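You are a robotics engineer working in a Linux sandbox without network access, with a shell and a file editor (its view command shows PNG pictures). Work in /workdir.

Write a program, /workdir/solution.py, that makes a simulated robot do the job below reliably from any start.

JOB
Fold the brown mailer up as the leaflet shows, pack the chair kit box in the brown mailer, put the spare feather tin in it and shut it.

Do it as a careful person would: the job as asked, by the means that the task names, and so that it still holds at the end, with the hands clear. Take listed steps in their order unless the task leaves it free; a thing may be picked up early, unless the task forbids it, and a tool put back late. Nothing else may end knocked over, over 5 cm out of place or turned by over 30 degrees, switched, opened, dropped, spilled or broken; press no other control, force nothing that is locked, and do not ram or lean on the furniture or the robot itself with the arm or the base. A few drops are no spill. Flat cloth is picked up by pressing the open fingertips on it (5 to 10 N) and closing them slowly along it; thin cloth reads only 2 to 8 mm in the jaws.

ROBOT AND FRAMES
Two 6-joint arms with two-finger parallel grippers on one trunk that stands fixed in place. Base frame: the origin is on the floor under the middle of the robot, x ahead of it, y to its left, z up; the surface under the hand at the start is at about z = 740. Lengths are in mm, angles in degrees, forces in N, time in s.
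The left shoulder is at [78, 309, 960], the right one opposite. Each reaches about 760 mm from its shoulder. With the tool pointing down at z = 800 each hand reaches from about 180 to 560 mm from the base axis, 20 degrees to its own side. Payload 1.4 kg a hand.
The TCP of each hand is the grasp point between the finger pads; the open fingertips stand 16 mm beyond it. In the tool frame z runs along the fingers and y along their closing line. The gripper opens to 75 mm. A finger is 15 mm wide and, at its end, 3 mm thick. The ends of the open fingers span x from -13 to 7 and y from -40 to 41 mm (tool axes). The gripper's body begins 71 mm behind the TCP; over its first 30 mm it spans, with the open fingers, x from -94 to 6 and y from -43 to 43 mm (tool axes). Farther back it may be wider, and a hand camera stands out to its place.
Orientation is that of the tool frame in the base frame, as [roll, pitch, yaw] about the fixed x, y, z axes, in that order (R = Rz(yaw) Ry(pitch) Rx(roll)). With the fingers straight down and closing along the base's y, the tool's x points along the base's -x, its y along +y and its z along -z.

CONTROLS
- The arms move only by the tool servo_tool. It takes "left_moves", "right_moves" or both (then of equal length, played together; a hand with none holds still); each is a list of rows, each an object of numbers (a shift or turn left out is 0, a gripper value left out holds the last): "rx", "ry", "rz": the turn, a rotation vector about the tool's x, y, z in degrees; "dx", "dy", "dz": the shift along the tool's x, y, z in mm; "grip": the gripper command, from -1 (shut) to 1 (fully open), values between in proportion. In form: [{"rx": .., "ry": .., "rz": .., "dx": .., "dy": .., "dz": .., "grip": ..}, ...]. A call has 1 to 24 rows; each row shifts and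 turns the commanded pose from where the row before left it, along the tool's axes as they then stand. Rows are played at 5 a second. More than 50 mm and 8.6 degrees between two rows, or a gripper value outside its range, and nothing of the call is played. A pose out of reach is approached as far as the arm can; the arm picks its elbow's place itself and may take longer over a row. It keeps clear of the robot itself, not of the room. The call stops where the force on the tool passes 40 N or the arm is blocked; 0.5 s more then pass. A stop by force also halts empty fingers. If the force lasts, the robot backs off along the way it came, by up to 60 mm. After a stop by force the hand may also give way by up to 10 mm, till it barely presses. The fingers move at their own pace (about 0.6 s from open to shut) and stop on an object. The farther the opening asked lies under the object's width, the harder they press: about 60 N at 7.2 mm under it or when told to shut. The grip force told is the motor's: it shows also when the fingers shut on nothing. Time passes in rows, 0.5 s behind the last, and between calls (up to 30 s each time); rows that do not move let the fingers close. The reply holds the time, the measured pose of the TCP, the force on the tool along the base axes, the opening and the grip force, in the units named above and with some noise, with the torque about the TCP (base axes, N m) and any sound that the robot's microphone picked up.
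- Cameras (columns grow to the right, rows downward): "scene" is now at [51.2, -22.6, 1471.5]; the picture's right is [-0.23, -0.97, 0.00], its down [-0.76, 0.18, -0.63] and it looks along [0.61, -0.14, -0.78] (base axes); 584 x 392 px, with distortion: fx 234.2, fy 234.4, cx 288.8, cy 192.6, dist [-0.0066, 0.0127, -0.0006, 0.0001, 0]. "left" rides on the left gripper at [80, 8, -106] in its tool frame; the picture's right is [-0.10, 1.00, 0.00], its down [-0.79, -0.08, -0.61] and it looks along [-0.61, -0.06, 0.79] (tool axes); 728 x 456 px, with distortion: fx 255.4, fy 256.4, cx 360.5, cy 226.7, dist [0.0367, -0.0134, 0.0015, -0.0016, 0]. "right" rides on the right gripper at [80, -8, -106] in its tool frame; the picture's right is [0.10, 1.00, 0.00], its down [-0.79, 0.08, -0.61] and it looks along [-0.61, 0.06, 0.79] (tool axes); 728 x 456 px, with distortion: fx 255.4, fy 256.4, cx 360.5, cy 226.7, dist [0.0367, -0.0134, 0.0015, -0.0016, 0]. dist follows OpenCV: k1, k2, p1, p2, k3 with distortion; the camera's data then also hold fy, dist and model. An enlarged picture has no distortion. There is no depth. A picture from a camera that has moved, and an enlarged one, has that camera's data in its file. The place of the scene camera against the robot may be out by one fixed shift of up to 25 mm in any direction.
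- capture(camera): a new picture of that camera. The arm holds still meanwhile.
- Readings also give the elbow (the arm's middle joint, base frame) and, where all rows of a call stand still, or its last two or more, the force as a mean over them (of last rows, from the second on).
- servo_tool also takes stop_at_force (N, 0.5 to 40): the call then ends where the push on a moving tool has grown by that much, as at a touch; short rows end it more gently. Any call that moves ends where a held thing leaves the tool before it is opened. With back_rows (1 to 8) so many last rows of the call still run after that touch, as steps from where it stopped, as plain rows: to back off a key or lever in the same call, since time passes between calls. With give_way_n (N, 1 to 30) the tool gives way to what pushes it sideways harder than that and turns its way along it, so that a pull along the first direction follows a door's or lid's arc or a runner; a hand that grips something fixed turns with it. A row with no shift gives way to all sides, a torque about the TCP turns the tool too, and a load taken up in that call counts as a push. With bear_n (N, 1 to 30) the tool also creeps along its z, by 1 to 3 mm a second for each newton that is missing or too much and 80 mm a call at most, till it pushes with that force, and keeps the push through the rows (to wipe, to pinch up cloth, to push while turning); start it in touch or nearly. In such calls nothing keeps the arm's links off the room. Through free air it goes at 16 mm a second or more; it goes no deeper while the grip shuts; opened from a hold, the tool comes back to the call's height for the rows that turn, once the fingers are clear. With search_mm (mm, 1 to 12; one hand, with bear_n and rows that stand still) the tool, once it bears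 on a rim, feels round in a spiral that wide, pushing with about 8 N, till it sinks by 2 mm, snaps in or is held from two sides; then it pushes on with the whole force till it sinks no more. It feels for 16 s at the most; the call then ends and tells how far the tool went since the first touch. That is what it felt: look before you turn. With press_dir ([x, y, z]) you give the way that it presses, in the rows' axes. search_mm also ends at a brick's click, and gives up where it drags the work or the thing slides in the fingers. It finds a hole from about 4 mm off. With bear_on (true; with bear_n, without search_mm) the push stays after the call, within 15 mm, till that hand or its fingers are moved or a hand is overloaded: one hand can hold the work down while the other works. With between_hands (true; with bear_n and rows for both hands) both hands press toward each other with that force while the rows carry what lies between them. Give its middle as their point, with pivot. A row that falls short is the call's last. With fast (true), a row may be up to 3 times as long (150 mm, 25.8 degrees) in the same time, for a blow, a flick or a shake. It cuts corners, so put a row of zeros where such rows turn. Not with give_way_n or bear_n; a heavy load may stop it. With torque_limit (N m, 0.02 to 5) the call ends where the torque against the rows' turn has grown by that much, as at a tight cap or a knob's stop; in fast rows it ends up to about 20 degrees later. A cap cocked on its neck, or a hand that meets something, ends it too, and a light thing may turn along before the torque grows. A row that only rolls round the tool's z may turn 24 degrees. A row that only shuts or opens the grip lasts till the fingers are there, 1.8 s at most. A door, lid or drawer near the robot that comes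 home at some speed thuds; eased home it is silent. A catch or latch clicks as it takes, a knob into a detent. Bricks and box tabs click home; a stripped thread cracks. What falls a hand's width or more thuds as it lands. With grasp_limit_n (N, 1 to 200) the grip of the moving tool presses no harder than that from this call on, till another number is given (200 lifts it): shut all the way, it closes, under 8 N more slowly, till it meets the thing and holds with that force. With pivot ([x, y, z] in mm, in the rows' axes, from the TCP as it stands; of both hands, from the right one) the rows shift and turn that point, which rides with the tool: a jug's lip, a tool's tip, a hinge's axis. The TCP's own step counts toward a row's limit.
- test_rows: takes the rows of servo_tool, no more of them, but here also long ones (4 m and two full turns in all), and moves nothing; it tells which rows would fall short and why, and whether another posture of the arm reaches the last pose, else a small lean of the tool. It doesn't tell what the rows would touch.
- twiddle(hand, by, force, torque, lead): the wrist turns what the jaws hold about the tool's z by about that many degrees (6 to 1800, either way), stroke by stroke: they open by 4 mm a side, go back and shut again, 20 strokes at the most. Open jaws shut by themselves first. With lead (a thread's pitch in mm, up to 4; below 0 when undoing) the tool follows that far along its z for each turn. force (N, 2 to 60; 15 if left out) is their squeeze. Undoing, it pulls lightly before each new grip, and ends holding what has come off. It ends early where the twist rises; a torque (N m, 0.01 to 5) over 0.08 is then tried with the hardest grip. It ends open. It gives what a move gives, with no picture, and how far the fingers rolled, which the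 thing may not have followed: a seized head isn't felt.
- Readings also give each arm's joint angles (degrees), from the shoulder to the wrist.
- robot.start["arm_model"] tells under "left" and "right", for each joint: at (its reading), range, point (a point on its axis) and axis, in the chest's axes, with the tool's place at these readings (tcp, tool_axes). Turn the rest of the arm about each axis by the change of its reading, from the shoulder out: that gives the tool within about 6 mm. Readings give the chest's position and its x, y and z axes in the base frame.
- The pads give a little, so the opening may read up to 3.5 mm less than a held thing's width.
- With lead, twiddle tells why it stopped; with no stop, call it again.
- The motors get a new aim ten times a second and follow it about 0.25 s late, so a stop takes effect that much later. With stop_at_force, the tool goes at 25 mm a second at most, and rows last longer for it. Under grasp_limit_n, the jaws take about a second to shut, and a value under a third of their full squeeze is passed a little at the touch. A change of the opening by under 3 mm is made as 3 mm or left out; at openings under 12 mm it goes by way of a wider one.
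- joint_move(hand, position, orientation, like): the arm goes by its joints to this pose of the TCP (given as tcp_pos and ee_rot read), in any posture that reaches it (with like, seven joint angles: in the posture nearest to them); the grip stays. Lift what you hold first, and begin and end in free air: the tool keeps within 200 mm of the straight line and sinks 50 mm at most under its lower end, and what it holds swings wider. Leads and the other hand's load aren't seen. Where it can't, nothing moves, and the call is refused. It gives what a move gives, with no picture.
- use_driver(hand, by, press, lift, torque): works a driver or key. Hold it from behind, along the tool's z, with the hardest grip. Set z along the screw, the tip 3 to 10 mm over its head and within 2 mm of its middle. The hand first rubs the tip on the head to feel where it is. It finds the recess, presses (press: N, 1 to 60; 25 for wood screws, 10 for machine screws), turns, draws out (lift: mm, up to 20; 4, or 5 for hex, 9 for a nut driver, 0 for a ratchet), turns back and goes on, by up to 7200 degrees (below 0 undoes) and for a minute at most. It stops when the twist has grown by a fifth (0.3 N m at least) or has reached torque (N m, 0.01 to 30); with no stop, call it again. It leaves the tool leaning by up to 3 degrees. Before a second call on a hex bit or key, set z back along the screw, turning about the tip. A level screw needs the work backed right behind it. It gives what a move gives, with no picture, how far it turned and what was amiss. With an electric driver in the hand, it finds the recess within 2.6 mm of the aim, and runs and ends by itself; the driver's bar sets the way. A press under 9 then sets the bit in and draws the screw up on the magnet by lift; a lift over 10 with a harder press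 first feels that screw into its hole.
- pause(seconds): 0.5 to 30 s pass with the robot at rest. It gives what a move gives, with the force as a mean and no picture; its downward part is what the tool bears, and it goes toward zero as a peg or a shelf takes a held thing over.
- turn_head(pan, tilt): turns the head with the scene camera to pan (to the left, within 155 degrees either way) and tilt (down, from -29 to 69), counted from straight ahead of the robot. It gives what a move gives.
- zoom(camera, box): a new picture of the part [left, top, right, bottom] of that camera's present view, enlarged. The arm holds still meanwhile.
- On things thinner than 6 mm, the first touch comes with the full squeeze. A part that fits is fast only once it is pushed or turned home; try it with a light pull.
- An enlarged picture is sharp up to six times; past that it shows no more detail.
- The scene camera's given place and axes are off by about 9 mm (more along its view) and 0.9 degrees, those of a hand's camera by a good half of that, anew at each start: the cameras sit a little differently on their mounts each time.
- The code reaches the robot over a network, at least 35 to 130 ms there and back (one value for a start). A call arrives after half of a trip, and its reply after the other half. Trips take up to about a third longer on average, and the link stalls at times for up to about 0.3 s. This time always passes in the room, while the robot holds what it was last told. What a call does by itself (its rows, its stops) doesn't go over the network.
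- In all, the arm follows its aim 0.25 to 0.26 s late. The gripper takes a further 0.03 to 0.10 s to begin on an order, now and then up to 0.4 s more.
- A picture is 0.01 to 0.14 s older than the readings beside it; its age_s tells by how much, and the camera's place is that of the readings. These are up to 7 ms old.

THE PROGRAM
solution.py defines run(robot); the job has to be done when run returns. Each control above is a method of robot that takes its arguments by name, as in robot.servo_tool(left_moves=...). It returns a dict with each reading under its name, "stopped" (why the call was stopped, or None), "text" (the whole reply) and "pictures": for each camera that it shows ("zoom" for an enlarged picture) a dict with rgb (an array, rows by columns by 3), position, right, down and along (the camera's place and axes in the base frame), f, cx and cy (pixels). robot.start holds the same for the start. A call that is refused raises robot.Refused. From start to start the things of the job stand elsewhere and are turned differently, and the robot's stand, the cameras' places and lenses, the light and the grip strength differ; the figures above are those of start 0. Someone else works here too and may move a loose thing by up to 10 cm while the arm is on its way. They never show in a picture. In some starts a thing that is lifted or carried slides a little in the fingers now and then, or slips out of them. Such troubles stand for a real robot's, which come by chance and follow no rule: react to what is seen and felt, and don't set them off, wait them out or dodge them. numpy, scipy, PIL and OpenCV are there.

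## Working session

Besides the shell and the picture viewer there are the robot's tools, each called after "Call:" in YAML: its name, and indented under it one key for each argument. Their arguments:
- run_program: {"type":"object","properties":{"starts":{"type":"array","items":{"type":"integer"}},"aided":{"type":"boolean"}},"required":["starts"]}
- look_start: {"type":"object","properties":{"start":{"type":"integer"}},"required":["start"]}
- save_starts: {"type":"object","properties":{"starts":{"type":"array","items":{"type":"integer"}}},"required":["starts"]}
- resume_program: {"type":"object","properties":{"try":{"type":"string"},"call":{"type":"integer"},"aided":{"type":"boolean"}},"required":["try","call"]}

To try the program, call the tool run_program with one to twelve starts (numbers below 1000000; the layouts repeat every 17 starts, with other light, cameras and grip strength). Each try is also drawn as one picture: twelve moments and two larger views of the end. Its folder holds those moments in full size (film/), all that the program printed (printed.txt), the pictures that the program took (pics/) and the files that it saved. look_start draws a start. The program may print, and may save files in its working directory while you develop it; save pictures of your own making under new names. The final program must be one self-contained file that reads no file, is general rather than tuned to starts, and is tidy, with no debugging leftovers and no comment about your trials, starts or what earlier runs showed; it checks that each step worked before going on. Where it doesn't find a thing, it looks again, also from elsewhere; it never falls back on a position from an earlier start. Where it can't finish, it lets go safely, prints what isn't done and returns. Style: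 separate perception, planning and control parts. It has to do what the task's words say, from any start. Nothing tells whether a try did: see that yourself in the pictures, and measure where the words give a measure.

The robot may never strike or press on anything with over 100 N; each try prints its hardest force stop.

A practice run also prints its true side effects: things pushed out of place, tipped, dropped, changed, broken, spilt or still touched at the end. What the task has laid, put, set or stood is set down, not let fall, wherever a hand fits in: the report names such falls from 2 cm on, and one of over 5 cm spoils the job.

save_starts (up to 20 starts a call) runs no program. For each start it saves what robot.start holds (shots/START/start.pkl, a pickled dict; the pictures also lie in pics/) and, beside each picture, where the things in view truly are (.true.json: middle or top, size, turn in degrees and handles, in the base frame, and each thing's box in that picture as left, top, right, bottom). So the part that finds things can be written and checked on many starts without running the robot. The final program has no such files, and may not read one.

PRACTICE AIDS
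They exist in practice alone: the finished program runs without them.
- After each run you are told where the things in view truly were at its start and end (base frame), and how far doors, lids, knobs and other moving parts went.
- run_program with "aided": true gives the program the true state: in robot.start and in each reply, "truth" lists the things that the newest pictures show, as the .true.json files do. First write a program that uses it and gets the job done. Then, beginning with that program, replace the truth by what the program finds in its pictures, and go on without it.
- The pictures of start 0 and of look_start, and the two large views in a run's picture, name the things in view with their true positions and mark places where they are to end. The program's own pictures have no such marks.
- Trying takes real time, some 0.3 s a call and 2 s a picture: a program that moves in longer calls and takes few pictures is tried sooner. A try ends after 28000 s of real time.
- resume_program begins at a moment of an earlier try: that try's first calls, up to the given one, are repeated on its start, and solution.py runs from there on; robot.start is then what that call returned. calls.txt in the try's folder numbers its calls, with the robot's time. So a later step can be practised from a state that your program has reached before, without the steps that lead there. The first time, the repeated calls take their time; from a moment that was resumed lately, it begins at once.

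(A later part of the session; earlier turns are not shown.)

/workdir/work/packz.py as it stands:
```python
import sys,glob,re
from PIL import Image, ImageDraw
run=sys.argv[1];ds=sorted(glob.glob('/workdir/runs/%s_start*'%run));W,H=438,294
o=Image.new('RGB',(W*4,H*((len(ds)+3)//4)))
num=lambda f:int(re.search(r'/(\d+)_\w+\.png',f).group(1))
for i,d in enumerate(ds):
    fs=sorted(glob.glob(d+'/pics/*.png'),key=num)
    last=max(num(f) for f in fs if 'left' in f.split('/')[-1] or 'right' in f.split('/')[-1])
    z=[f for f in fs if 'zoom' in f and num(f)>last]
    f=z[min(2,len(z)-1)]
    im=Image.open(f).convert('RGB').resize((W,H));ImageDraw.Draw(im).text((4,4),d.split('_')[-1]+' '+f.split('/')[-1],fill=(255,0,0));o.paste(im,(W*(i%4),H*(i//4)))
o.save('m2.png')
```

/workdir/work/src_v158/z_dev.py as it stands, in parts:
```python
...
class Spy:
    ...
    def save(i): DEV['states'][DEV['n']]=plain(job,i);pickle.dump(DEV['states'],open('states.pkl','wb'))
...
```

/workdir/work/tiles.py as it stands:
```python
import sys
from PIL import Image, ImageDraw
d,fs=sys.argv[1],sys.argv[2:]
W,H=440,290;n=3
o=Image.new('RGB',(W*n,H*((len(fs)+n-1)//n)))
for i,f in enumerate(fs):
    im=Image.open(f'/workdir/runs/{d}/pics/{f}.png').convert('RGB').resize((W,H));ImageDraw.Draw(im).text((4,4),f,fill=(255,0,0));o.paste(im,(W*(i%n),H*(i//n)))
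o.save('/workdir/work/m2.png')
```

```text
truly, parts that move: brown mailer left front ear turns from 90 (shut) to 0 (open) degrees: -0 at the start, -0 to 151.4 on the way, 89.4 at the end; brown mailer right front ear turns from 90 (shut) to 0 (open) degrees: -0 at the start, -0 to 150.7 on the way, 89.4 at the end; brown mailer front wall turns from 90 (shut) to 0 (open) degrees: 0 at the start, 0 to 131.1 on the way, 89.2 at the end; brown mailer left inner wall turns from 90 (shut) to 0 (open) degrees: -0 at the start, -0 to 100 on the way, 86.2 at the end; brown mailer left wall top turns from 90 (shut) to 0 (open) degrees: -0 at the start, -0.1 to 98.9 on the way, 93.1 at the end; brown mailer right outer wall turns from 90 (shut) to 0 (open) degrees: -0 at the start, -0.1 to 90.4 on the way, 89.6 at the end; brown mailer left outer wall turns from 90 (shut) to 0 (open) degrees: -0 at the start, -0.1 to 90.4 on the way, 89.6 at the end; brown mailer right wall top turns from 90 (shut) to 0 (open) degrees: -0 at the start, -0.2 to 98 on the way, 90.1 at the end
Trouble in the step "fold the front wall up": the kit is not where it was
The mailer is folded, packed and shut.

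start 265: the program ran to its end; ended at 932 s after 391 calls; force stops 0; side effects: none; picture: runs/158_start265/film.png
truly, at the start (base frame, mm): brown mailer middle [395.0, -289.0, 741.0], turned -76.0 degrees; chair kit box middle [488.0, 100.0, 751.0], turned 144.0 degrees; brown mailer inside top [399.0, -288.0, 743.0], turned -76.0 degrees; spare feather tin middle [385.0, 109.0, 749.0], turned 115.0 degrees; brown mailer front wall middle [314.0, -310.0, 741.0], turned to 0.0 degrees (shut 90.0, open 0.0); brown mailer left front ear middle [285.0, -191.0, 741.0], turned to -0.0 degrees (shut 90.0, open 0.0); brown mailer left outer wall middle [361.0, -158.0, 741.0], turned to -0.0 degrees (shut 90.0, open 0.0); brown mailer right front ear middle [345.0, -429.0, 741.0], turned to -0.0 degrees (shut 90.0, open 0.0); brown mailer left wall top middle [352.0, -123.0, 741.0], turned to -0.0 degrees (shut 90.0, open 0.0); brown mailer back wall middle [476.0, -269.0, 741.0], turned to -0.0 degrees (shut 90.0, open 0.0); brown mailer left inner wall middle [344.0, -89.0, 741.0], turned to -0.0 degrees (shut 90.0, open 0.0); brown mailer right outer wall middle [429.0, -421.0, 741.0], turned to -0.0 degrees (shut 90.0, open 0.0); brown mailer left back ear middle [444.0, -150.0, 741.0], turned to 0.0 degrees (shut 90.0, open 0.0); brown mailer right wall top middle [438.0, -456.0, 741.0], turned to -0.0 degrees (shut 90.0, open 0.0); brown mailer right back ear middle [505.0, -388.0, 741.0], turned to 0.0 degrees (shut 90.0, open 0.0); brown mailer right inner wall middle [446.0, -490.0, 741.0], turned to -0.0 degrees (shut 90.0, open 0.0)
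truly, at the end (base frame, mm): brown mailer middle [356.0, -51.0, 741.0], turned -74.0 degrees; spare feather tin middle [341.0, -1.0, 752.0], turned 99.0 degrees; brown mailer right wall top middle [384.0, -147.0, 806.0], turned to 91.2 degrees (shut 90.0, open 0.0)
truly, parts that move: brown mailer front wall turns from 90 (shut) to 0 (open) degrees: 0 at the start, 0 to 131.5 on the way, 89.2 at the end; brown mailer left front ear turns from 90 (shut) to 0 (open) degrees: -0 at the start, -0 to 150 on the way, 89.4 at the end; brown mailer left outer wall turns from 90 (shut) to 0 (open) degrees: -0 at the start, -0.1 to 90.4 on the way, 89.6 at the end; brown mailer right front ear turns from 90 (shut) to 0 (open) degrees: -0 at the start, -0 to 151.3 on the way, 89.4 at the end; brown mailer left wall top turns from 90 (shut) to 0 (open) degrees: -0 at the start, -0.1 to 99.4 on the way, 93.5 at the end; brown mailer back wall turns from 90 (shut) to 0 (open) degrees: -0 at the start, -0.1 to 159.8 on the way, 91.2 at the end; brown mailer left inner wall turns from 90 (shut) to 0 (open) degrees: -0 at the start, -0.1 to 110.5 on the way, 85.8 at the end; brown mailer right outer wall turns from 90 (shut) to 0 (open) degrees: -0 at the start, -0 to 90.4 on the way, 89.6 at the end
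Trouble in the step "pack the tin": the tin is not where it was
The mailer is folded, packed and shut.

start 266: the program ran to its end; ended at 698 s after 241 calls; force stops 0; side effects: none; picture: runs/158_start266/film.png
truly, at the start (base frame, mm): brown mailer middle [262.0, -311.0, 741.0], turned -87.0 degrees; chair kit box middle [356.0, 214.0, 751.0], turned 178.0 degrees; brown mailer inside top [266.0, -310.0, 743.0], turned -87.0 degrees; spare feather tin middle [349.0, -27.0, 749.0], turned 124.0 degrees; brown mailer back wall middle [346.0, -307.0, 741.0], turned to -0.0 degrees (shut 90.0, open 0.0); brown mailer right back ear middle [350.0, -429.0, 741.0], turned to 0.0 degrees (shut 90.0, open 0.0); brown mailer lid middle [428.0, -303.0, 741.0], turned to -0.0 degrees (shut 90.0, open 0.0); brown mailer right lid wing middle [434.0, -418.0, 741.0], turned to 0.0 degrees (shut 90.0, open 0.0); brown mailer right outer wall middle [269.0, -446.0, 741.0], turned to -0.0 degrees (shut 90.0, open 0.0); brown mailer left back ear middle [339.0, -184.0, 741.0], turned to 0.0 degrees (shut 90.0, open 0.0); brown mailer right wall top middle [270.0, -482.0, 741.0], turned to -0.0 degrees (shut 90.0, open 0.0); brown mailer tuck flap middle [507.0, -299.0, 741.0], turned to -0.0 degrees (shut 90.0, open 0.0); brown mailer left lid wing middle [423.0, -187.0, 741.0], turned to 0.0 degrees (shut 90.0, open 0.0); brown mailer front wall middle [178.0, -315.0, 741.0], turned to 0.0 degrees (shut 90.0, open 0.0); brown mailer right front ear middle [185.0, -437.0, 741.0], turned to -0.0 degrees (shut 90.0, open 0.0); brown mailer right inner wall middle [272.0, -517.0, 741.0], turned to -0.0 degrees (shut 90.0, open 0.0)
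truly, at the end (base frame, mm): brown mailer middle [327.0, -208.0, 755.0], turned -95.0 degrees; chair kit box middle [351.0, 257.0, 751.0], turned 178.0 degrees; brown mailer inside top [331.0, -209.0, 756.0], turned -95.0 degrees; spare feather tin middle [255.0, 199.0, 749.0], turned 124.0 degrees; brown mailer right inner wall middle [310.0, -414.0, 756.0], turned to -0.0 degrees (shut 90.0, open 0.0); brown mailer right front ear middle [267.0, -326.0, 800.0], turned to 0.1 degrees (shut 90.0, open 0.0); brown mailer right wall top middle [312.0, -380.0, 756.0], turned to -0.0 degrees (shut 90.0, open 0.0); brown mailer right outer wall middle [315.0, -344.0, 755.0], turned to 0.4 degrees (shut 90.0, open 0.0); brown mailer right back ear middle [395.0, -337.0, 753.0], turned to 0.2 degrees (shut 90.0, open 0.0); brown mailer front wall middle [277.0, -204.0, 801.0], turned to 75.2 degrees (shut 90.0, open 0.0); brown mailer right lid wing middle [474.0, -337.0, 782.0], turned to -1.3 degrees (shut 90.0, open 0.0); brown mailer back wall middle [407.0, -215.0, 753.0], turned to 35.8 degrees (shut 90.0, open 0.0)
truly, parts that move: brown mailer back wall turns from 90 (shut) to 0 (open) degrees: -0 at the start, -0.2 to 81.8 on the way, 35.8 at the end; brown mailer right back ear turns from 90 (shut) to 0 (open) degrees: 0 at the start, 0 to 0.2 on the way, 0.2 at the end; brown mailer lid turns from 90 (shut) to 0 (open) degrees: -0 at the start, -0 to 9 on the way, 0 at the end; brown mailer right lid wing turns from 90 (shut) to 0 (open) degrees: 0 at the start, -2.7 to 1.2 on the way, -1.3 at the end; brown mailer right outer wall turns from 90 (shut) to 0 (open) degrees: -0 at the start, -0 to 0.6 on the way, 0.4 at the end; brown mailer left back ear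 turns from 90 (shut) to 0 (open) degrees: 0 at the start, 0 to 0.6 on the way, 0.5 at the end; brown mailer right wall top turns from 90 (shut) to 0 (open) degrees: -0 at the start, -0.1 to -0 on the way, -0 at the end; brown mailer tuck flap turns from 90 (shut) to 0 (open) degrees: -0 at the start, -0 to 2.2 on the way, 1.2 at the end
Trouble in the step "fold the back wall up": the left hand fell short
Trouble in the step "fold the back wall up": the mailer does not look as expected
Giving up: the mailer does not look as expected
Not done: fold the back wall up; fold the right front ear in; fold the right back ear in; lock the right wall; fold the left front ear in; fold the left back ear in; lock the left wall; crease the tuck flap; pack the kit; pack the tin; fold the left wing in; fold the right wing in; shut the lid

start 267: the program ran to its end; ended at 888 s after 385 calls; force stops 0; side effects: none; picture: runs/158_start267/film.png
truly, at the start (base frame, mm): brown mailer middle [329.0, -244.0, 741.0], turned -91.0 degrees; chair kit box middle [233.0, 151.0, 751.0], turned 85.0 degrees; brown mailer inside top [333.0, -244.0, 743.0], turned -91.0 degrees; spare feather tin middle [364.0, 66.0, 749.0], turned -46.0 degrees; brown mailer left inner wall middle [333.0, -38.0, 741.0], turned to -0.0 degrees (shut 90.0, open 0.0); brown mailer left wall top middle [332.0, -72.0, 741.0], turned to -0.0 degrees (shut 90.0, open 0.0); brown mailer left front ear middle [249.0, -120.0, 741.0], turned to -0.0 degrees (shut 90.0, open 0.0); brown mailer left outer wall middle [331.0, -108.0, 741.0], turned to -0.0 degrees (shut 90.0, open 0.0); brown mailer front wall middle [245.0, -243.0, 741.0], turned to 0.0 degrees (shut 90.0, open 0.0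); brown mailer right front ear middle [245.0, -366.0, 741.0], turned to -0.0 degrees (shut 90.0, open 0.0); brown mailer right outer wall middle [327.0, -380.0, 741.0], turned to -0.0 degrees (shut 90.0, open 0.0); brown mailer back wall middle [413.0, -246.0, 741.0], turned to -0.0 degrees (shut 90.0, open 0.0); brown mailer left back ear middle [414.0, -123.0, 741.0], turned to 0.0 degrees (shut 90.0, open 0.0); brown mailer right wall top middle [326.0, -416.0, 741.0], turned to -0.0 degrees (shut 90.0, open 0.0); brown mailer right back ear middle [410.0, -368.0, 741.0], turned to 0.0 degrees (shut 90.0, open 0.0); brown mailer right inner wall middle [326.0, -451.0, 741.0], turned to -0.0 degrees (shut 90.0, open 0.0)
truly, at the end (base frame, mm): brown mailer middle [361.0, -66.0, 741.0], turned -73.0 degrees; spare feather tin middle [341.0, -11.0, 752.0], turned -60.0 degrees; brown mailer right wall top middle [390.0, -162.0, 807.0], turned to 89.9 degrees (shut 90.0, open 0.0); brown mailer right outer wall middle [391.0, -165.0, 774.0], turned to 89.6 degrees (shut 90.0, open 0.0)
truly, parts that move: brown mailer left inner wall turns from 90 (shut) to 0 (open) degrees: -0 at the start, -0 to 106.7 on the way, 92.5 at the end; brown mailer left wall top turns from 90 (shut) to 0 (open) degrees: -0 at the start, -0 to 100 on the way, 86.9 at the end; brown mailer left front ear turns from 90 (shut) to 0 (open) degrees: -0 at the start, -4.1 to 145.4 on the way, 89.4 at the end; brown mailer left outer wall turns from 90 (shut) to 0 (open) degrees: -0 at the start, -0.1 to 90.5 on the way, 89.6 at the end; brown mailer front wall turns from 90 (shut) to 0 (open) degrees: 0 at the start, 0 to 137.7 on the way, 89.2 at the end; brown mailer right front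 ear turns from 90 (shut) to 0 (open) degrees: -0 at the start, -4.1 to 151.1 on the way, 89.4 at the end; brown mailer right outer wall turns from 90 (shut) to 0 (open) degrees: -0 at the start, -0 to 90.4 on the way, 89.6 at the end; brown mailer back wall turns from 90 (shut) to 0 (open) degrees: -0 at the start, -0.1 to 159.9 on the way, 91.2 at the end
The mailer is folded, packed and shut.

start 268: the program ran to its end; ended at 899 s after 369 calls; force stops 0; side effects: none; picture: runs/158_start268/film.png
truly, at the start (base frame, mm): brown mailer middle [357.0, -107.0, 741.0], turned -42.0 degrees; chair kit box middle [374.0, 287.0, 751.0], turned 113.0 degrees; brown mailer inside top [360.0, -104.0, 743.0], turned -42.0 degrees; spare feather tin middle [321.0, 175.0, 749.0], turned -100.0 degrees; brown mailer front wall middle [301.0, -169.0, 741.0], turned to 0.0 degrees (shut 90.0, open 0.0); brown mailer left outer wall middle [256.0, -16.0, 741.0], turned to -0.0 degrees (shut 90.0, open 0.0); brown mailer back wall middle [414.0, -44.0, 741.0], turned to -0.0 degrees (shut 90.0, open 0.0); brown mailer left front ear middle [211.0, -86.0, 741.0], turned to -0.0 degrees (shut 90.0, open 0.0); brown mailer left back ear middle [322.0, 37.0, 741.0], turned to 0.0 degrees (shut 90.0, open 0.0); brown mailer left wall top middle [230.0, 8.0, 741.0], turned to -0.0 degrees (shut 90.0, open 0.0); brown mailer left inner wall middle [204.0, 32.0, 741.0], turned to -0.0 degrees (shut 90.0, open 0.0); brown mailer left lid wing middle [383.0, 94.0, 741.0], turned to 0.0 degrees (shut 90.0, open 0.0); brown mailer right outer wall middle [458.0, -198.0, 741.0], turned to -0.0 degrees (shut 90.0, open 0.0); brown mailer right front ear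 middle [393.0, -250.0, 741.0], turned to -0.0 degrees (shut 90.0, open 0.0); brown mailer lid middle [469.0, 17.0, 741.0], turned to -0.0 degrees (shut 90.0, open 0.0); brown mailer right back ear middle [504.0, -127.0, 741.0], turned to 0.0 degrees (shut 90.0, open 0.0)
truly, at the end (base frame, mm): brown mailer middle [356.0, -72.0, 741.0], turned -73.0 degrees; spare feather tin middle [337.0, -17.0, 752.0], turned -105.0 degrees; brown mailer right wall top middle [386.0, -167.0, 806.0], turned to 91.4 degrees (shut 90.0, open 0.0); brown mailer right outer wall middle [387.0, -171.0, 774.0], turned to 89.6 degrees (shut 90.0, open 0.0)
truly, parts that move: brown mailer front wall turns from 90 (shut) to 0 (open) degrees: 0 at the start, 0 to 131.2 on the way, 89.2 at the end; brown mailer left outer wall turns from 90 (shut) to 0 (open) degrees: -0 at the start, -0.1 to 90.4 on the way, 89.6 at the end; brown mailer back wall turns from 90 (shut) to 0 (open) degrees: -0 at the start, -0.1 to 160.7 on the way, 91.2 at the end; brown mailer left front ear turns from 90 (shut) to 0 (open) degrees: -0 at the start, -0 to 149.2 on the way, 89.4 at the end; brown mailer left back ear turns from 90 (shut) to 0 (open) degrees: 0 at the start, -71.4 to 147.2 on the way, 89.5 at the end; brown mailer left wall top turns from 90 (shut) to 0 (open) degrees: -0 at the start, -0.1 to 98.8 on the way, 93.6 at the end; brown mailer left inner wall turns from 90 (shut) to 0 (open) degrees: -0 at the start, -0.1 to 100.9 on the way, 85.7 at the end; brown mailer left lid wing turns from 90 (shut) to 0 (open) degrees: 0 at the start, 0 to 172 on the way, 100.1 at the end
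Trouble in the step "lock the left wall": the tin is not where it was
The mailer is folded, packed and shut.

start 269: the program ran to its end; ended at 854 s after 361 calls; force stops 0; side effects: none; picture: runs/158_start269/film.png
truly, at the start (base frame, mm): brown mailer middle [326.0, -97.0, 741.0], turned -95.0 degrees; chair kit box middle [296.0, 391.0, 751.0], turned -1.0 degrees; brown mailer inside top [330.0, -97.0, 743.0], turned -95.0 degrees; spare feather tin middle [230.0, 296.0, 749.0], turned -84.0 degrees; brown mailer left front ear middle [253.0, 32.0, 741.0], turned to -0.0 degrees (shut 90.0, open 0.0); brown mailer front wall middle [242.0, -90.0, 741.0], turned to 0.0 degrees (shut 90.0, open 0.0); brown mailer left outer wall middle [336.0, 39.0, 741.0], turned to -0.0 degrees (shut 90.0, open 0.0); brown mailer left wall top middle [339.0, 75.0, 741.0], turned to -0.0 degrees (shut 90.0, open 0.0); brown mailer left inner wall middle [342.0, 109.0, 741.0], turned to -0.0 degrees (shut 90.0, open 0.0); brown mailer left back ear middle [418.0, 19.0, 741.0], turned to 0.0 degrees (shut 90.0, open 0.0); brown mailer back wall middle [410.0, -103.0, 741.0], turned to -0.0 degrees (shut 90.0, open 0.0); brown mailer right front ear middle [234.0, -212.0, 741.0], turned to -0.0 degrees (shut 90.0, open 0.0); brown mailer right outer wall middle [315.0, -232.0, 741.0], turned to -0.0 degrees (shut 90.0, open 0.0); brown mailer left lid wing middle [500.0, 5.0, 741.0], turned to 0.0 degrees (shut 90.0, open 0.0); mailer leaflet middle [561.0, 343.0, 873.0], turned -90.0 degrees; brown mailer lid middle [492.0, -110.0, 741.0], turned to -0.0 degrees (shut 90.0, open 0.0)
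truly, at the end (base frame, mm): brown mailer middle [346.0, -50.0, 741.0], turned -73.0 degrees; spare feather tin middle [327.0, 3.0, 752.0], turned -67.0 degrees; mailer leaflet middle [561.0, 343.0, 873.0], turned -90.0 degrees
truly, parts that move: brown mailer left front ear turns from 90 (shut) to 0 (open) degrees: -0 at the start, -0 to 146.2 on the way, 89.4 at the end; brown mailer front wall turns from 90 (shut) to 0 (open) degrees: 0 at the start, 0 to 131.7 on the way, 89.2 at the end; brown mailer left outer wall turns from 90 (shut) to 0 (open) degrees: -0 at the start, -0.1 to 90.4 on the way, 89.6 at the end; brown mailer left wall top turns from 90 (shut) to 0 (open) degrees: -0 at the start, -0.1 to 99.1 on the way, 91.3 at the end; brown mailer left inner wall turns from 90 (shut) to 0 (open) degrees: -0 at the start, -0.1 to 110.4 on the way, 88.1 at the end; brown mailer left back ear turns from 90 (shut) to 0 (open) degrees: 0 at the start, -69.9 to 149.4 on the way, 89.5 at the end; brown mailer back wall turns from 90 (shut) to 0 (open) degrees: -0 at the start, -0.1 to 160.3 on the way, 91.2 at the end; brown mailer right front ear turns from 90 (shut) to 0 (open) degrees: -0 at the start, -0.1 to 149.7 on the way, 89.4 at the end
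The mailer is folded, packed and shut.
```

```bash
cd /workdir/work; python endz.py 158; python packz.py 158; cp m2.png m3.png; d=../runs/158_start266; awk '$1>=118 && $1<=200 {printf "%s:%s:%s ", $1,$2,substr($4,1,5)}' $d/calls.txt; echo; ls $d/pics | grep png | sort -n | tail -n +40 | tr '\n' ' '; cd ..; grep -n "^LIFT_CLAMP\|^LIFTED\|^ROD \|^ROD=" -A2 src/c_keys.py | cut -c1-170; grep -n "'back':" src/c_keys.py | grep -i stage | cut -c1-200
```

```text
118:216.5:servo 119:219.3:servo 120:220.6:servo 121:222.0:servo 122:223.8:servo 123:226.0:servo 124:226.1:zoom 125:226.5:zoom 126:233.6:servo 127:234.7:servo 128:234.8:captu 129:236.0:servo 130:236.1:captu 131:237.1:servo 132:237.1:captu 133:240.9:servo 134:245.1:servo 135:246.5:servo 136:247.8:servo 137:249.6:servo 138:252.4:servo 139:252.5:zoom 140:252.9:zoom 141:255.5:servo 142:255.5:zoom 143:262.1:servo 144:264.9:servo 145:266.1:servo 146:266.1:zoom 147:270.1:servo 148:270.1:zoom 149:275.4:servo 150:277.6:servo 151:277.9:zoom 152:278.3:zoom 153:283.9:servo 154:284.0:zoom 155:290.4:servo 156:293.4:servo 157:295.0:servo 158:295.1:zoom 159:298.2:servo 160:300.4:servo 161:303.2:servo 162:304.6:servo 163:309.4:servo 164:309.4:zoom 165:311.2:servo 166:312.1:servo 167:315.5:servo 168:320.5:servo 169:325.1:pause 170:328.1:servo 171:330.9:servo 172:330.9:zoom 173:335.5:servo 174:338.3:servo 175:340.9:servo 176:343.5:servo 177:343.5:zoom 178:358.6:joint 179:362.3:servo 180:365.3:servo 181:365.4:zoom 182:379.1:zoom 183:385.9:servo 184:385.9:zoom 185:393.3:servo 186:396.1:servo 187:397.1:servo 188:397.1:zoom 189:400.8:servo 190:400.9:zoom 191:407.1:servo 192:411.3:servo 193:411.4:zoom 194:412.8:zoom 195:418.4:servo 196:418.5:zoom 197:429.8:servo 198:432.6:servo 199:434.1:servo 200:434.2:zoom 
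125_zoom.png 127_zoom.png 137_zoom.png 140_left.png 142_left.png 144_left.png 152_zoom.png 153_zoom.png 157_left.png 159_left.png 161_left.png 169_zoom.png 170_zoom.png 172_zoom.png 177_zoom.png 179_zoom.png 183_zoom.png 184_zoom.png 186_zoom.png 191_zoom.png 198_zoom.png 207_zoom.png 212_zoom.png 217_zoom.png 218_zoom.png 221_zoom.png 225_zoom.png 228_zoom.png 231_zoom.png 232_zoom.png 234_zoom.png 239_zoom.png 242_zoom.png 243_scene.png 244_zoom.png 245_scene.png 246_zoom.png 249_zoom.png 250_scene.png 251_zoom.png 252_scene.png 253_zoom.png 256_zoom.png 257_scene.png 258_zoom.png 259_scene.png 260_zoom.png 261_zoom.png 262_scene.png 263_zoom.png 264_scene.png 265_zoom.png 266_zoom.png 267_scene.png 268_zoom.png 269_scene.png 270_zoom.png 271_zoom.png 272_scene.png 273_zoom.png 274_scene.png 275_zoom.png 276_zoom.png 277_scene.png 278_zoom.png 279_scene.png 280_zoom.png 165:LIFT_CLAMP = front_clamp('left', 45, 20)
166:LIFTED = tipped(LIFT_CLAMP.key, rot(X, -17) @ rot(Y, -12), vec(CREASE, 45, 0), vec(-3, 0, 70))
167-BASE_HOLD = Key(vec(-12, 20, CARD + 1), tool(-90, 22), 50, -20 * Z, card={'back': 74})
168-FLAP_HOLD = Key(vec(0, 158, CARD), tool(-90, 24, -90), 0, -22 * Z)
--
170:ROD = [(14, 190, -87, 45, 64, 68, 1), (30, 190, -87, 45, 66, 74, 1.4), (50, 190, -87, 45, 68, 76, 1.4),
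171-       (65, 190, -87, 45, 68, 74, 1.4), (80, 188, -87, 45, 70, 70, 1.4), (95, 185, -87, 45, 72, 64, 1.4),
172-       (108, 180, -85, 35, 80, 56, 1.5), (117, 160, -65, 5, 88, 50, 1.5), (121, 110, -58, 0, 88, 44, 1.5),
```

View /workdir/work/m1.png

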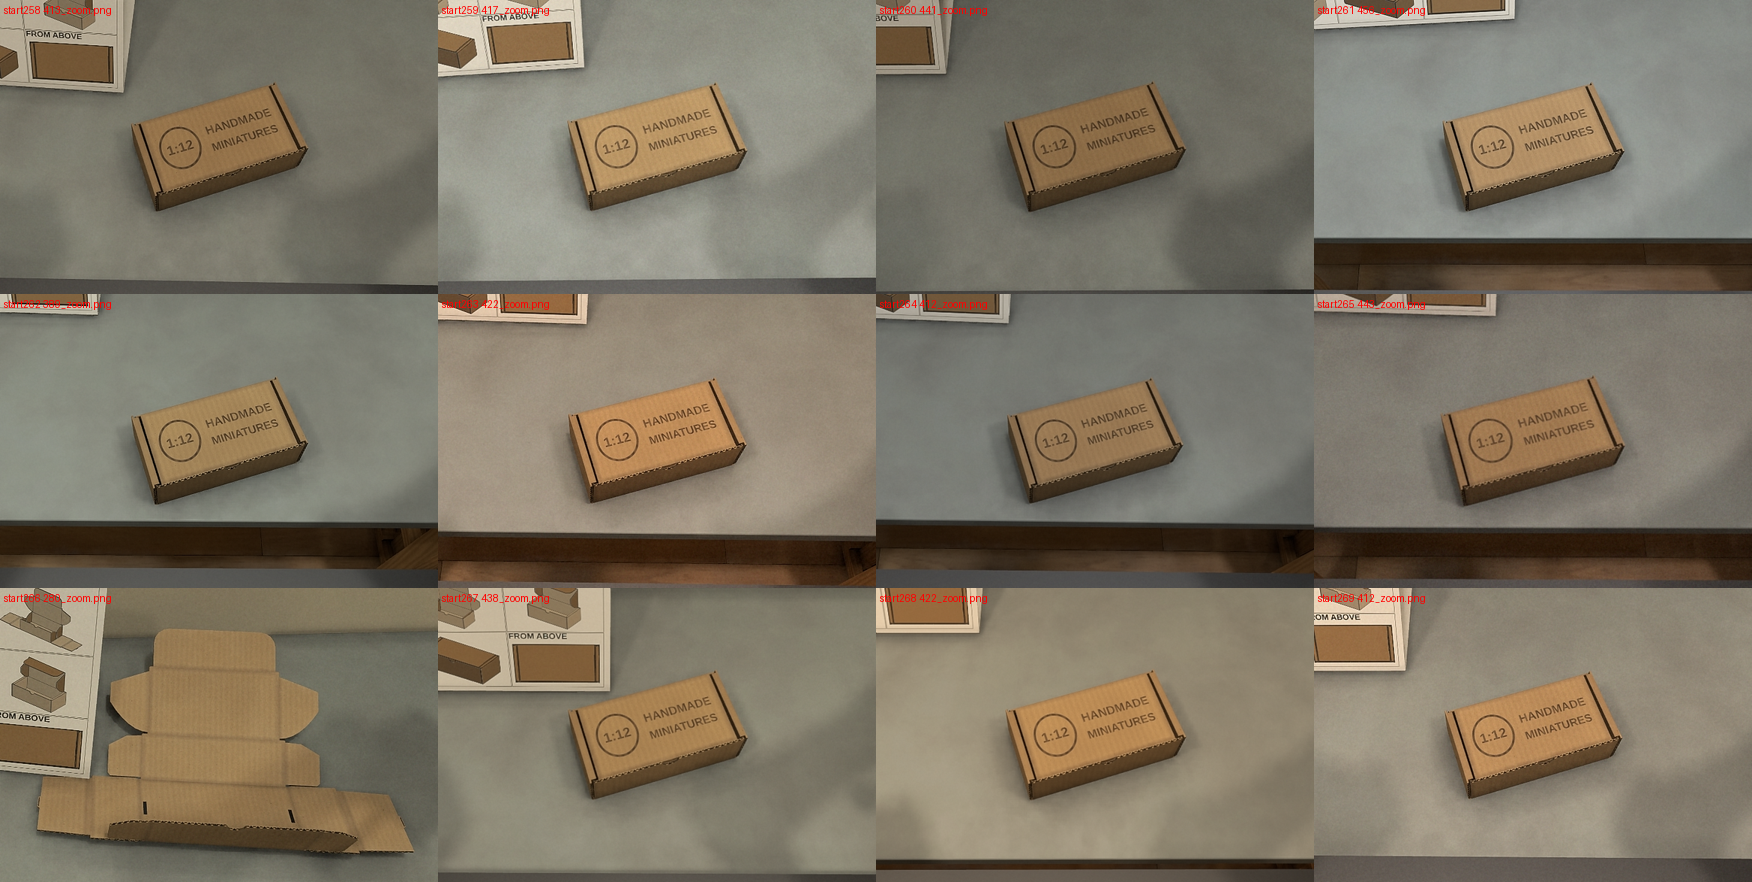

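View /workdir/work/m3.png

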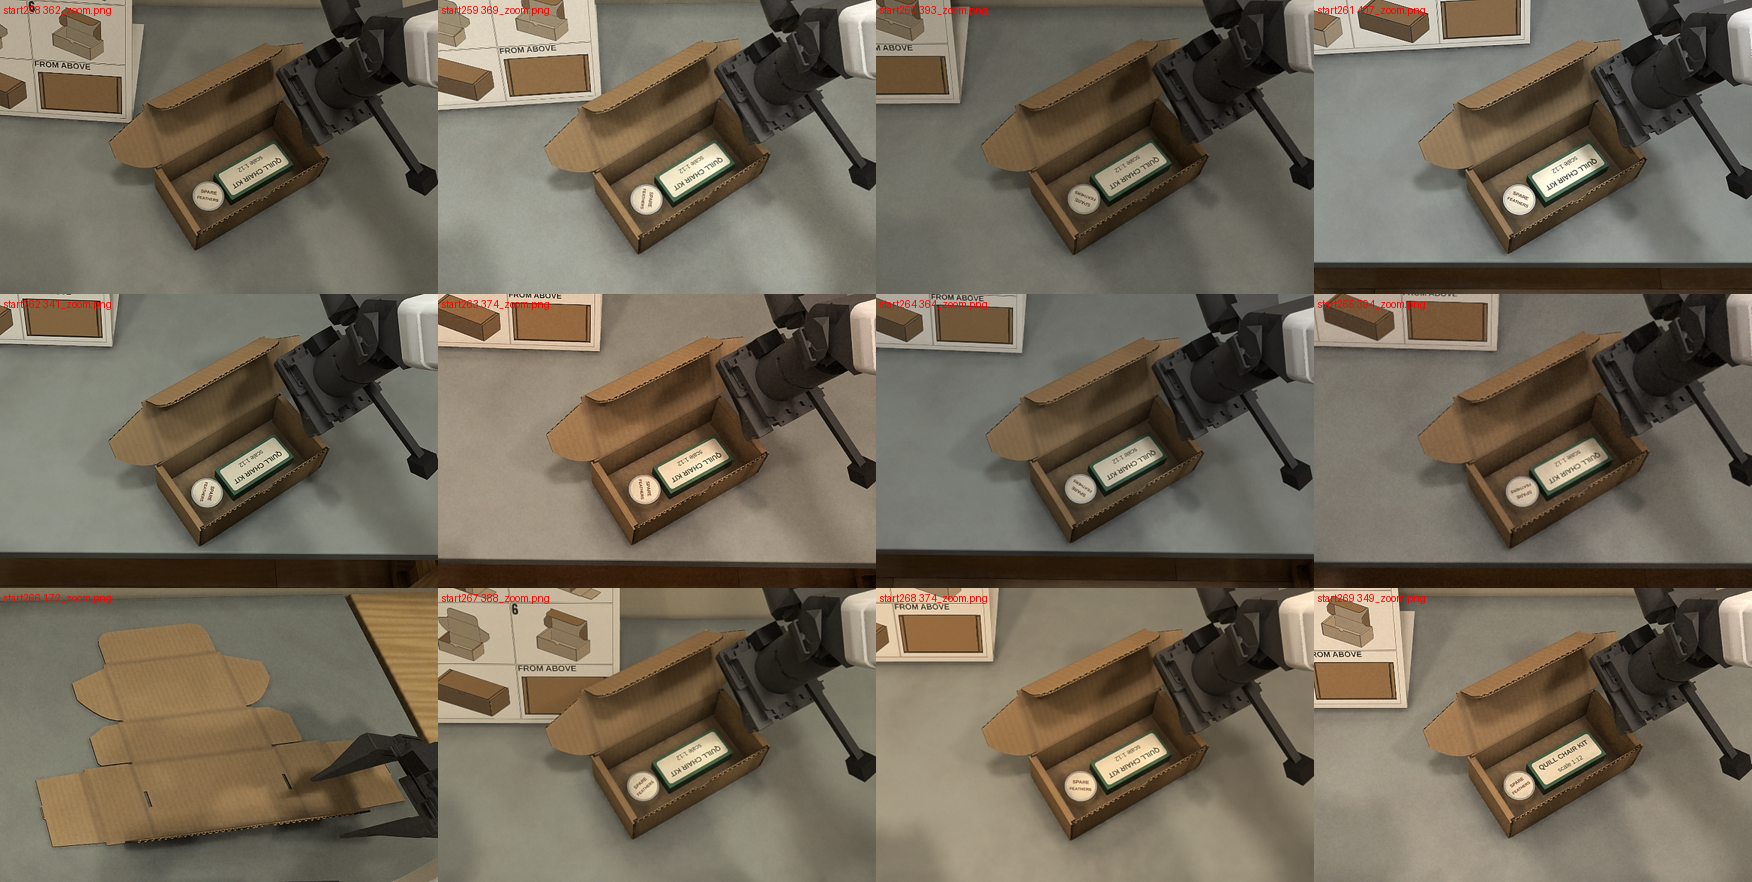

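View /workdir/runs/158_start266/film.png

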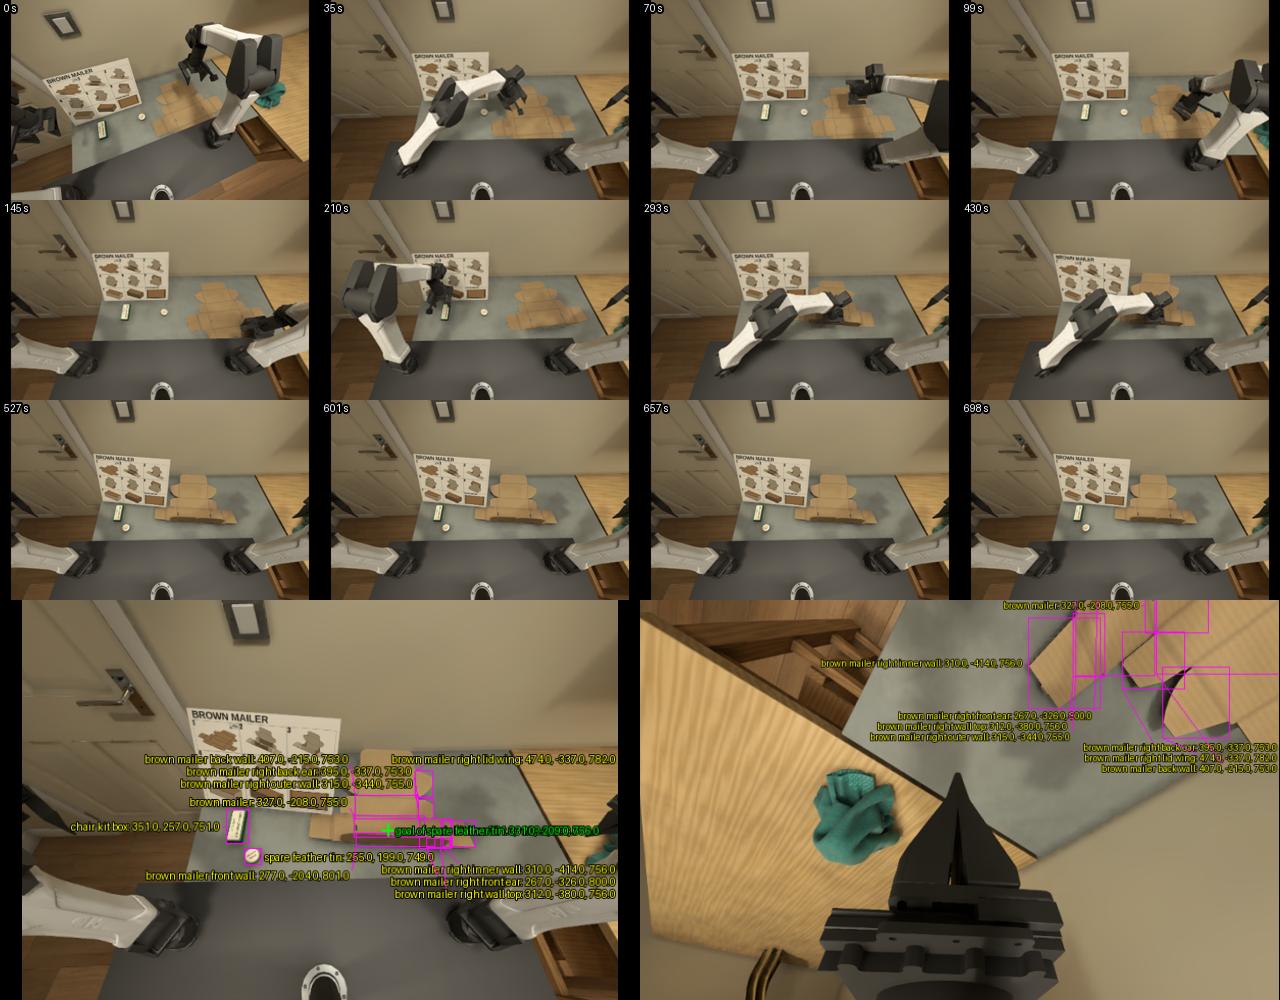

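```bash
cd /workdir; python work/tiles.py 158_start266 207_zoom 212_zoom 217_zoom 218_zoom 221_zoom 225_zoom 228_zoom 231_zoom 232_zoom 234_zoom 239_zoom 242_zoom; cp work/m2.png work/m3.png; python - <<'E'
from PIL import Image
d='/workdir/runs/158_start266/'
import glob
f=sorted(glob.glob(d+'film/*'))
o=Image.new('RGB',(1400,900))
for i,n in enumerate([f[5],f[6],f[7],f[8]]):
    o.paste(Image.open(n).convert('RGB').crop((130,70,520,320)).resize((700,450),Image.BICUBIC),(700*(i%2),450*(i//2)))
o.save('/workdir/work/m2.png')
E
awk '$1>=200 && $1<=215 {printf "%s:%s:%s ", $1,$2,substr($4,1,5)}' runs/158_start266/calls.txt
```

```text
200:434.2:zoom 201:440.2:servo 202:443.0:servo 203:443.1:zoom 204:443.8:captu 205:444.3:zoom 206:445.0:captu 207:446.5:zoom 208:450.0:servo 209:452.8:servo 210:452.9:zoom 211:467.4:captu 212:467.8:zoom 213:480.6:captu 214:481.8:zoom 215:499.4:servo 
```

View /workdir/work/m3.png

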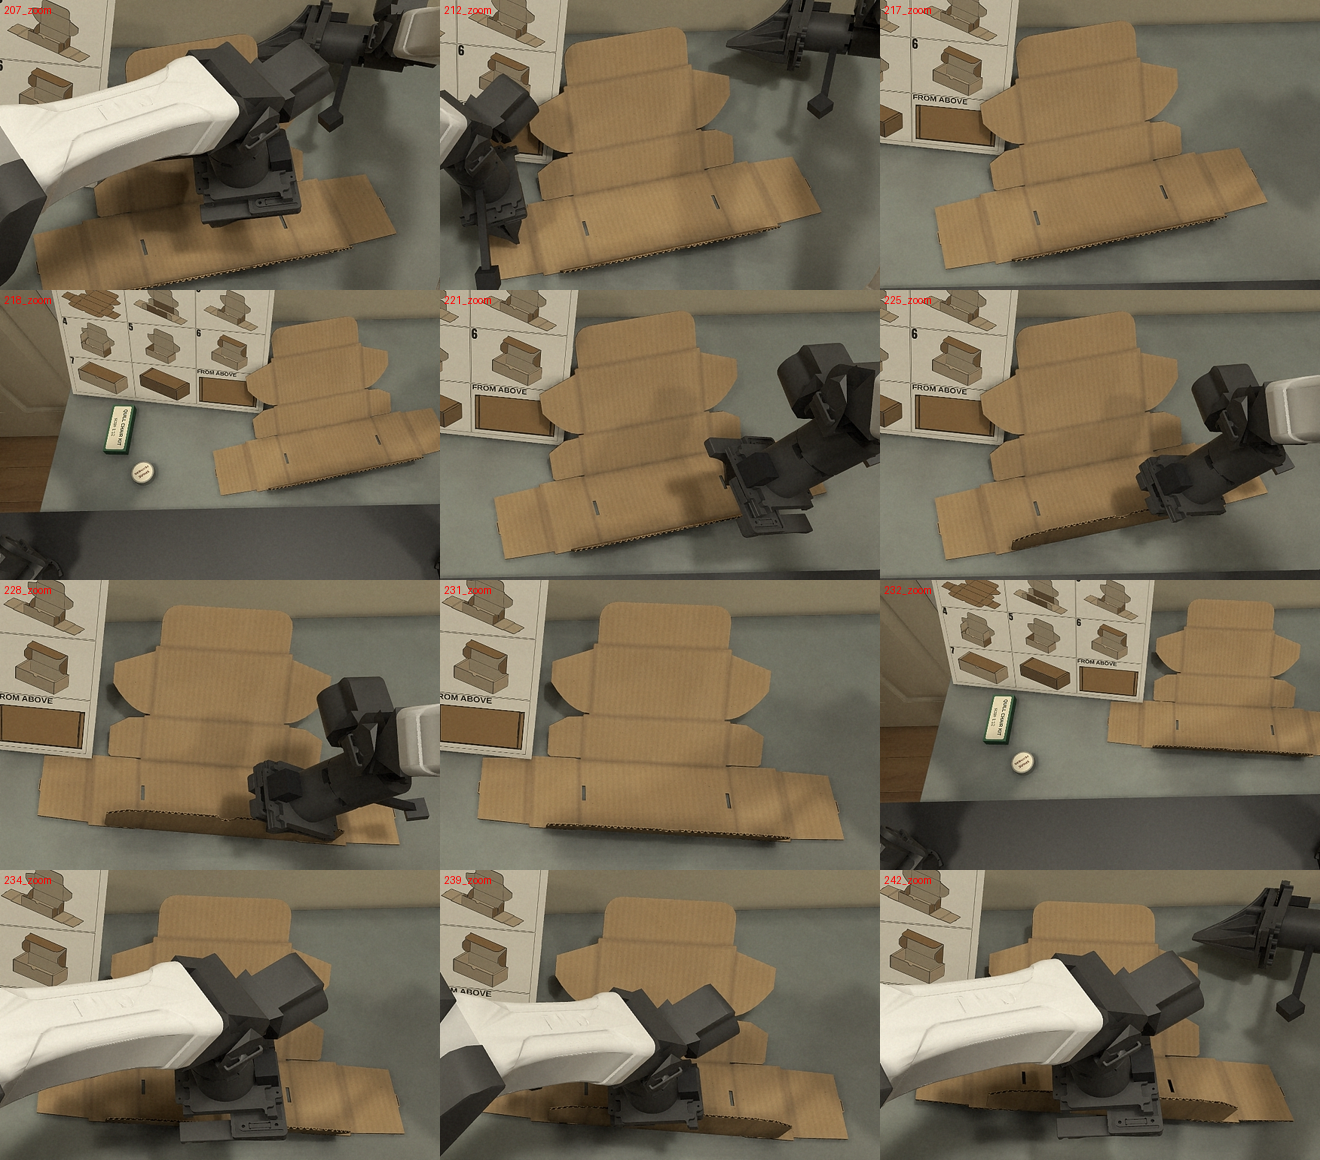

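View /workdir/work/m2.png

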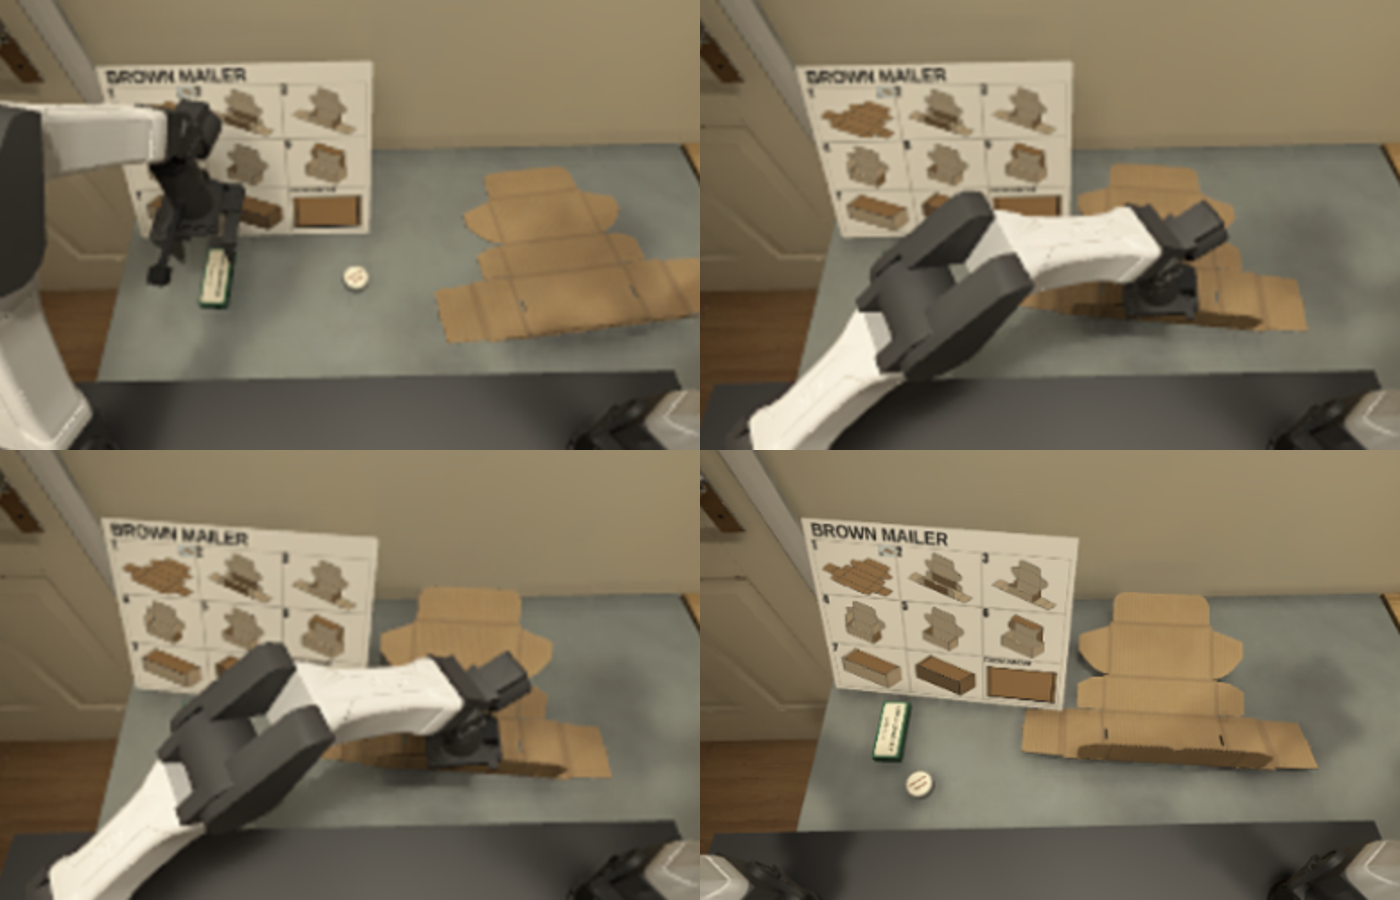

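```bash
cd /workdir; cmp solution.py work/final_v158.py && cmp solution.py runs/158_start269/solution.py && echo "solution.py is the version tried in run 158"; grep -n "open(\|pickle\|truth" solution.py
```

```text
solution.py is the version tried in run 158
```

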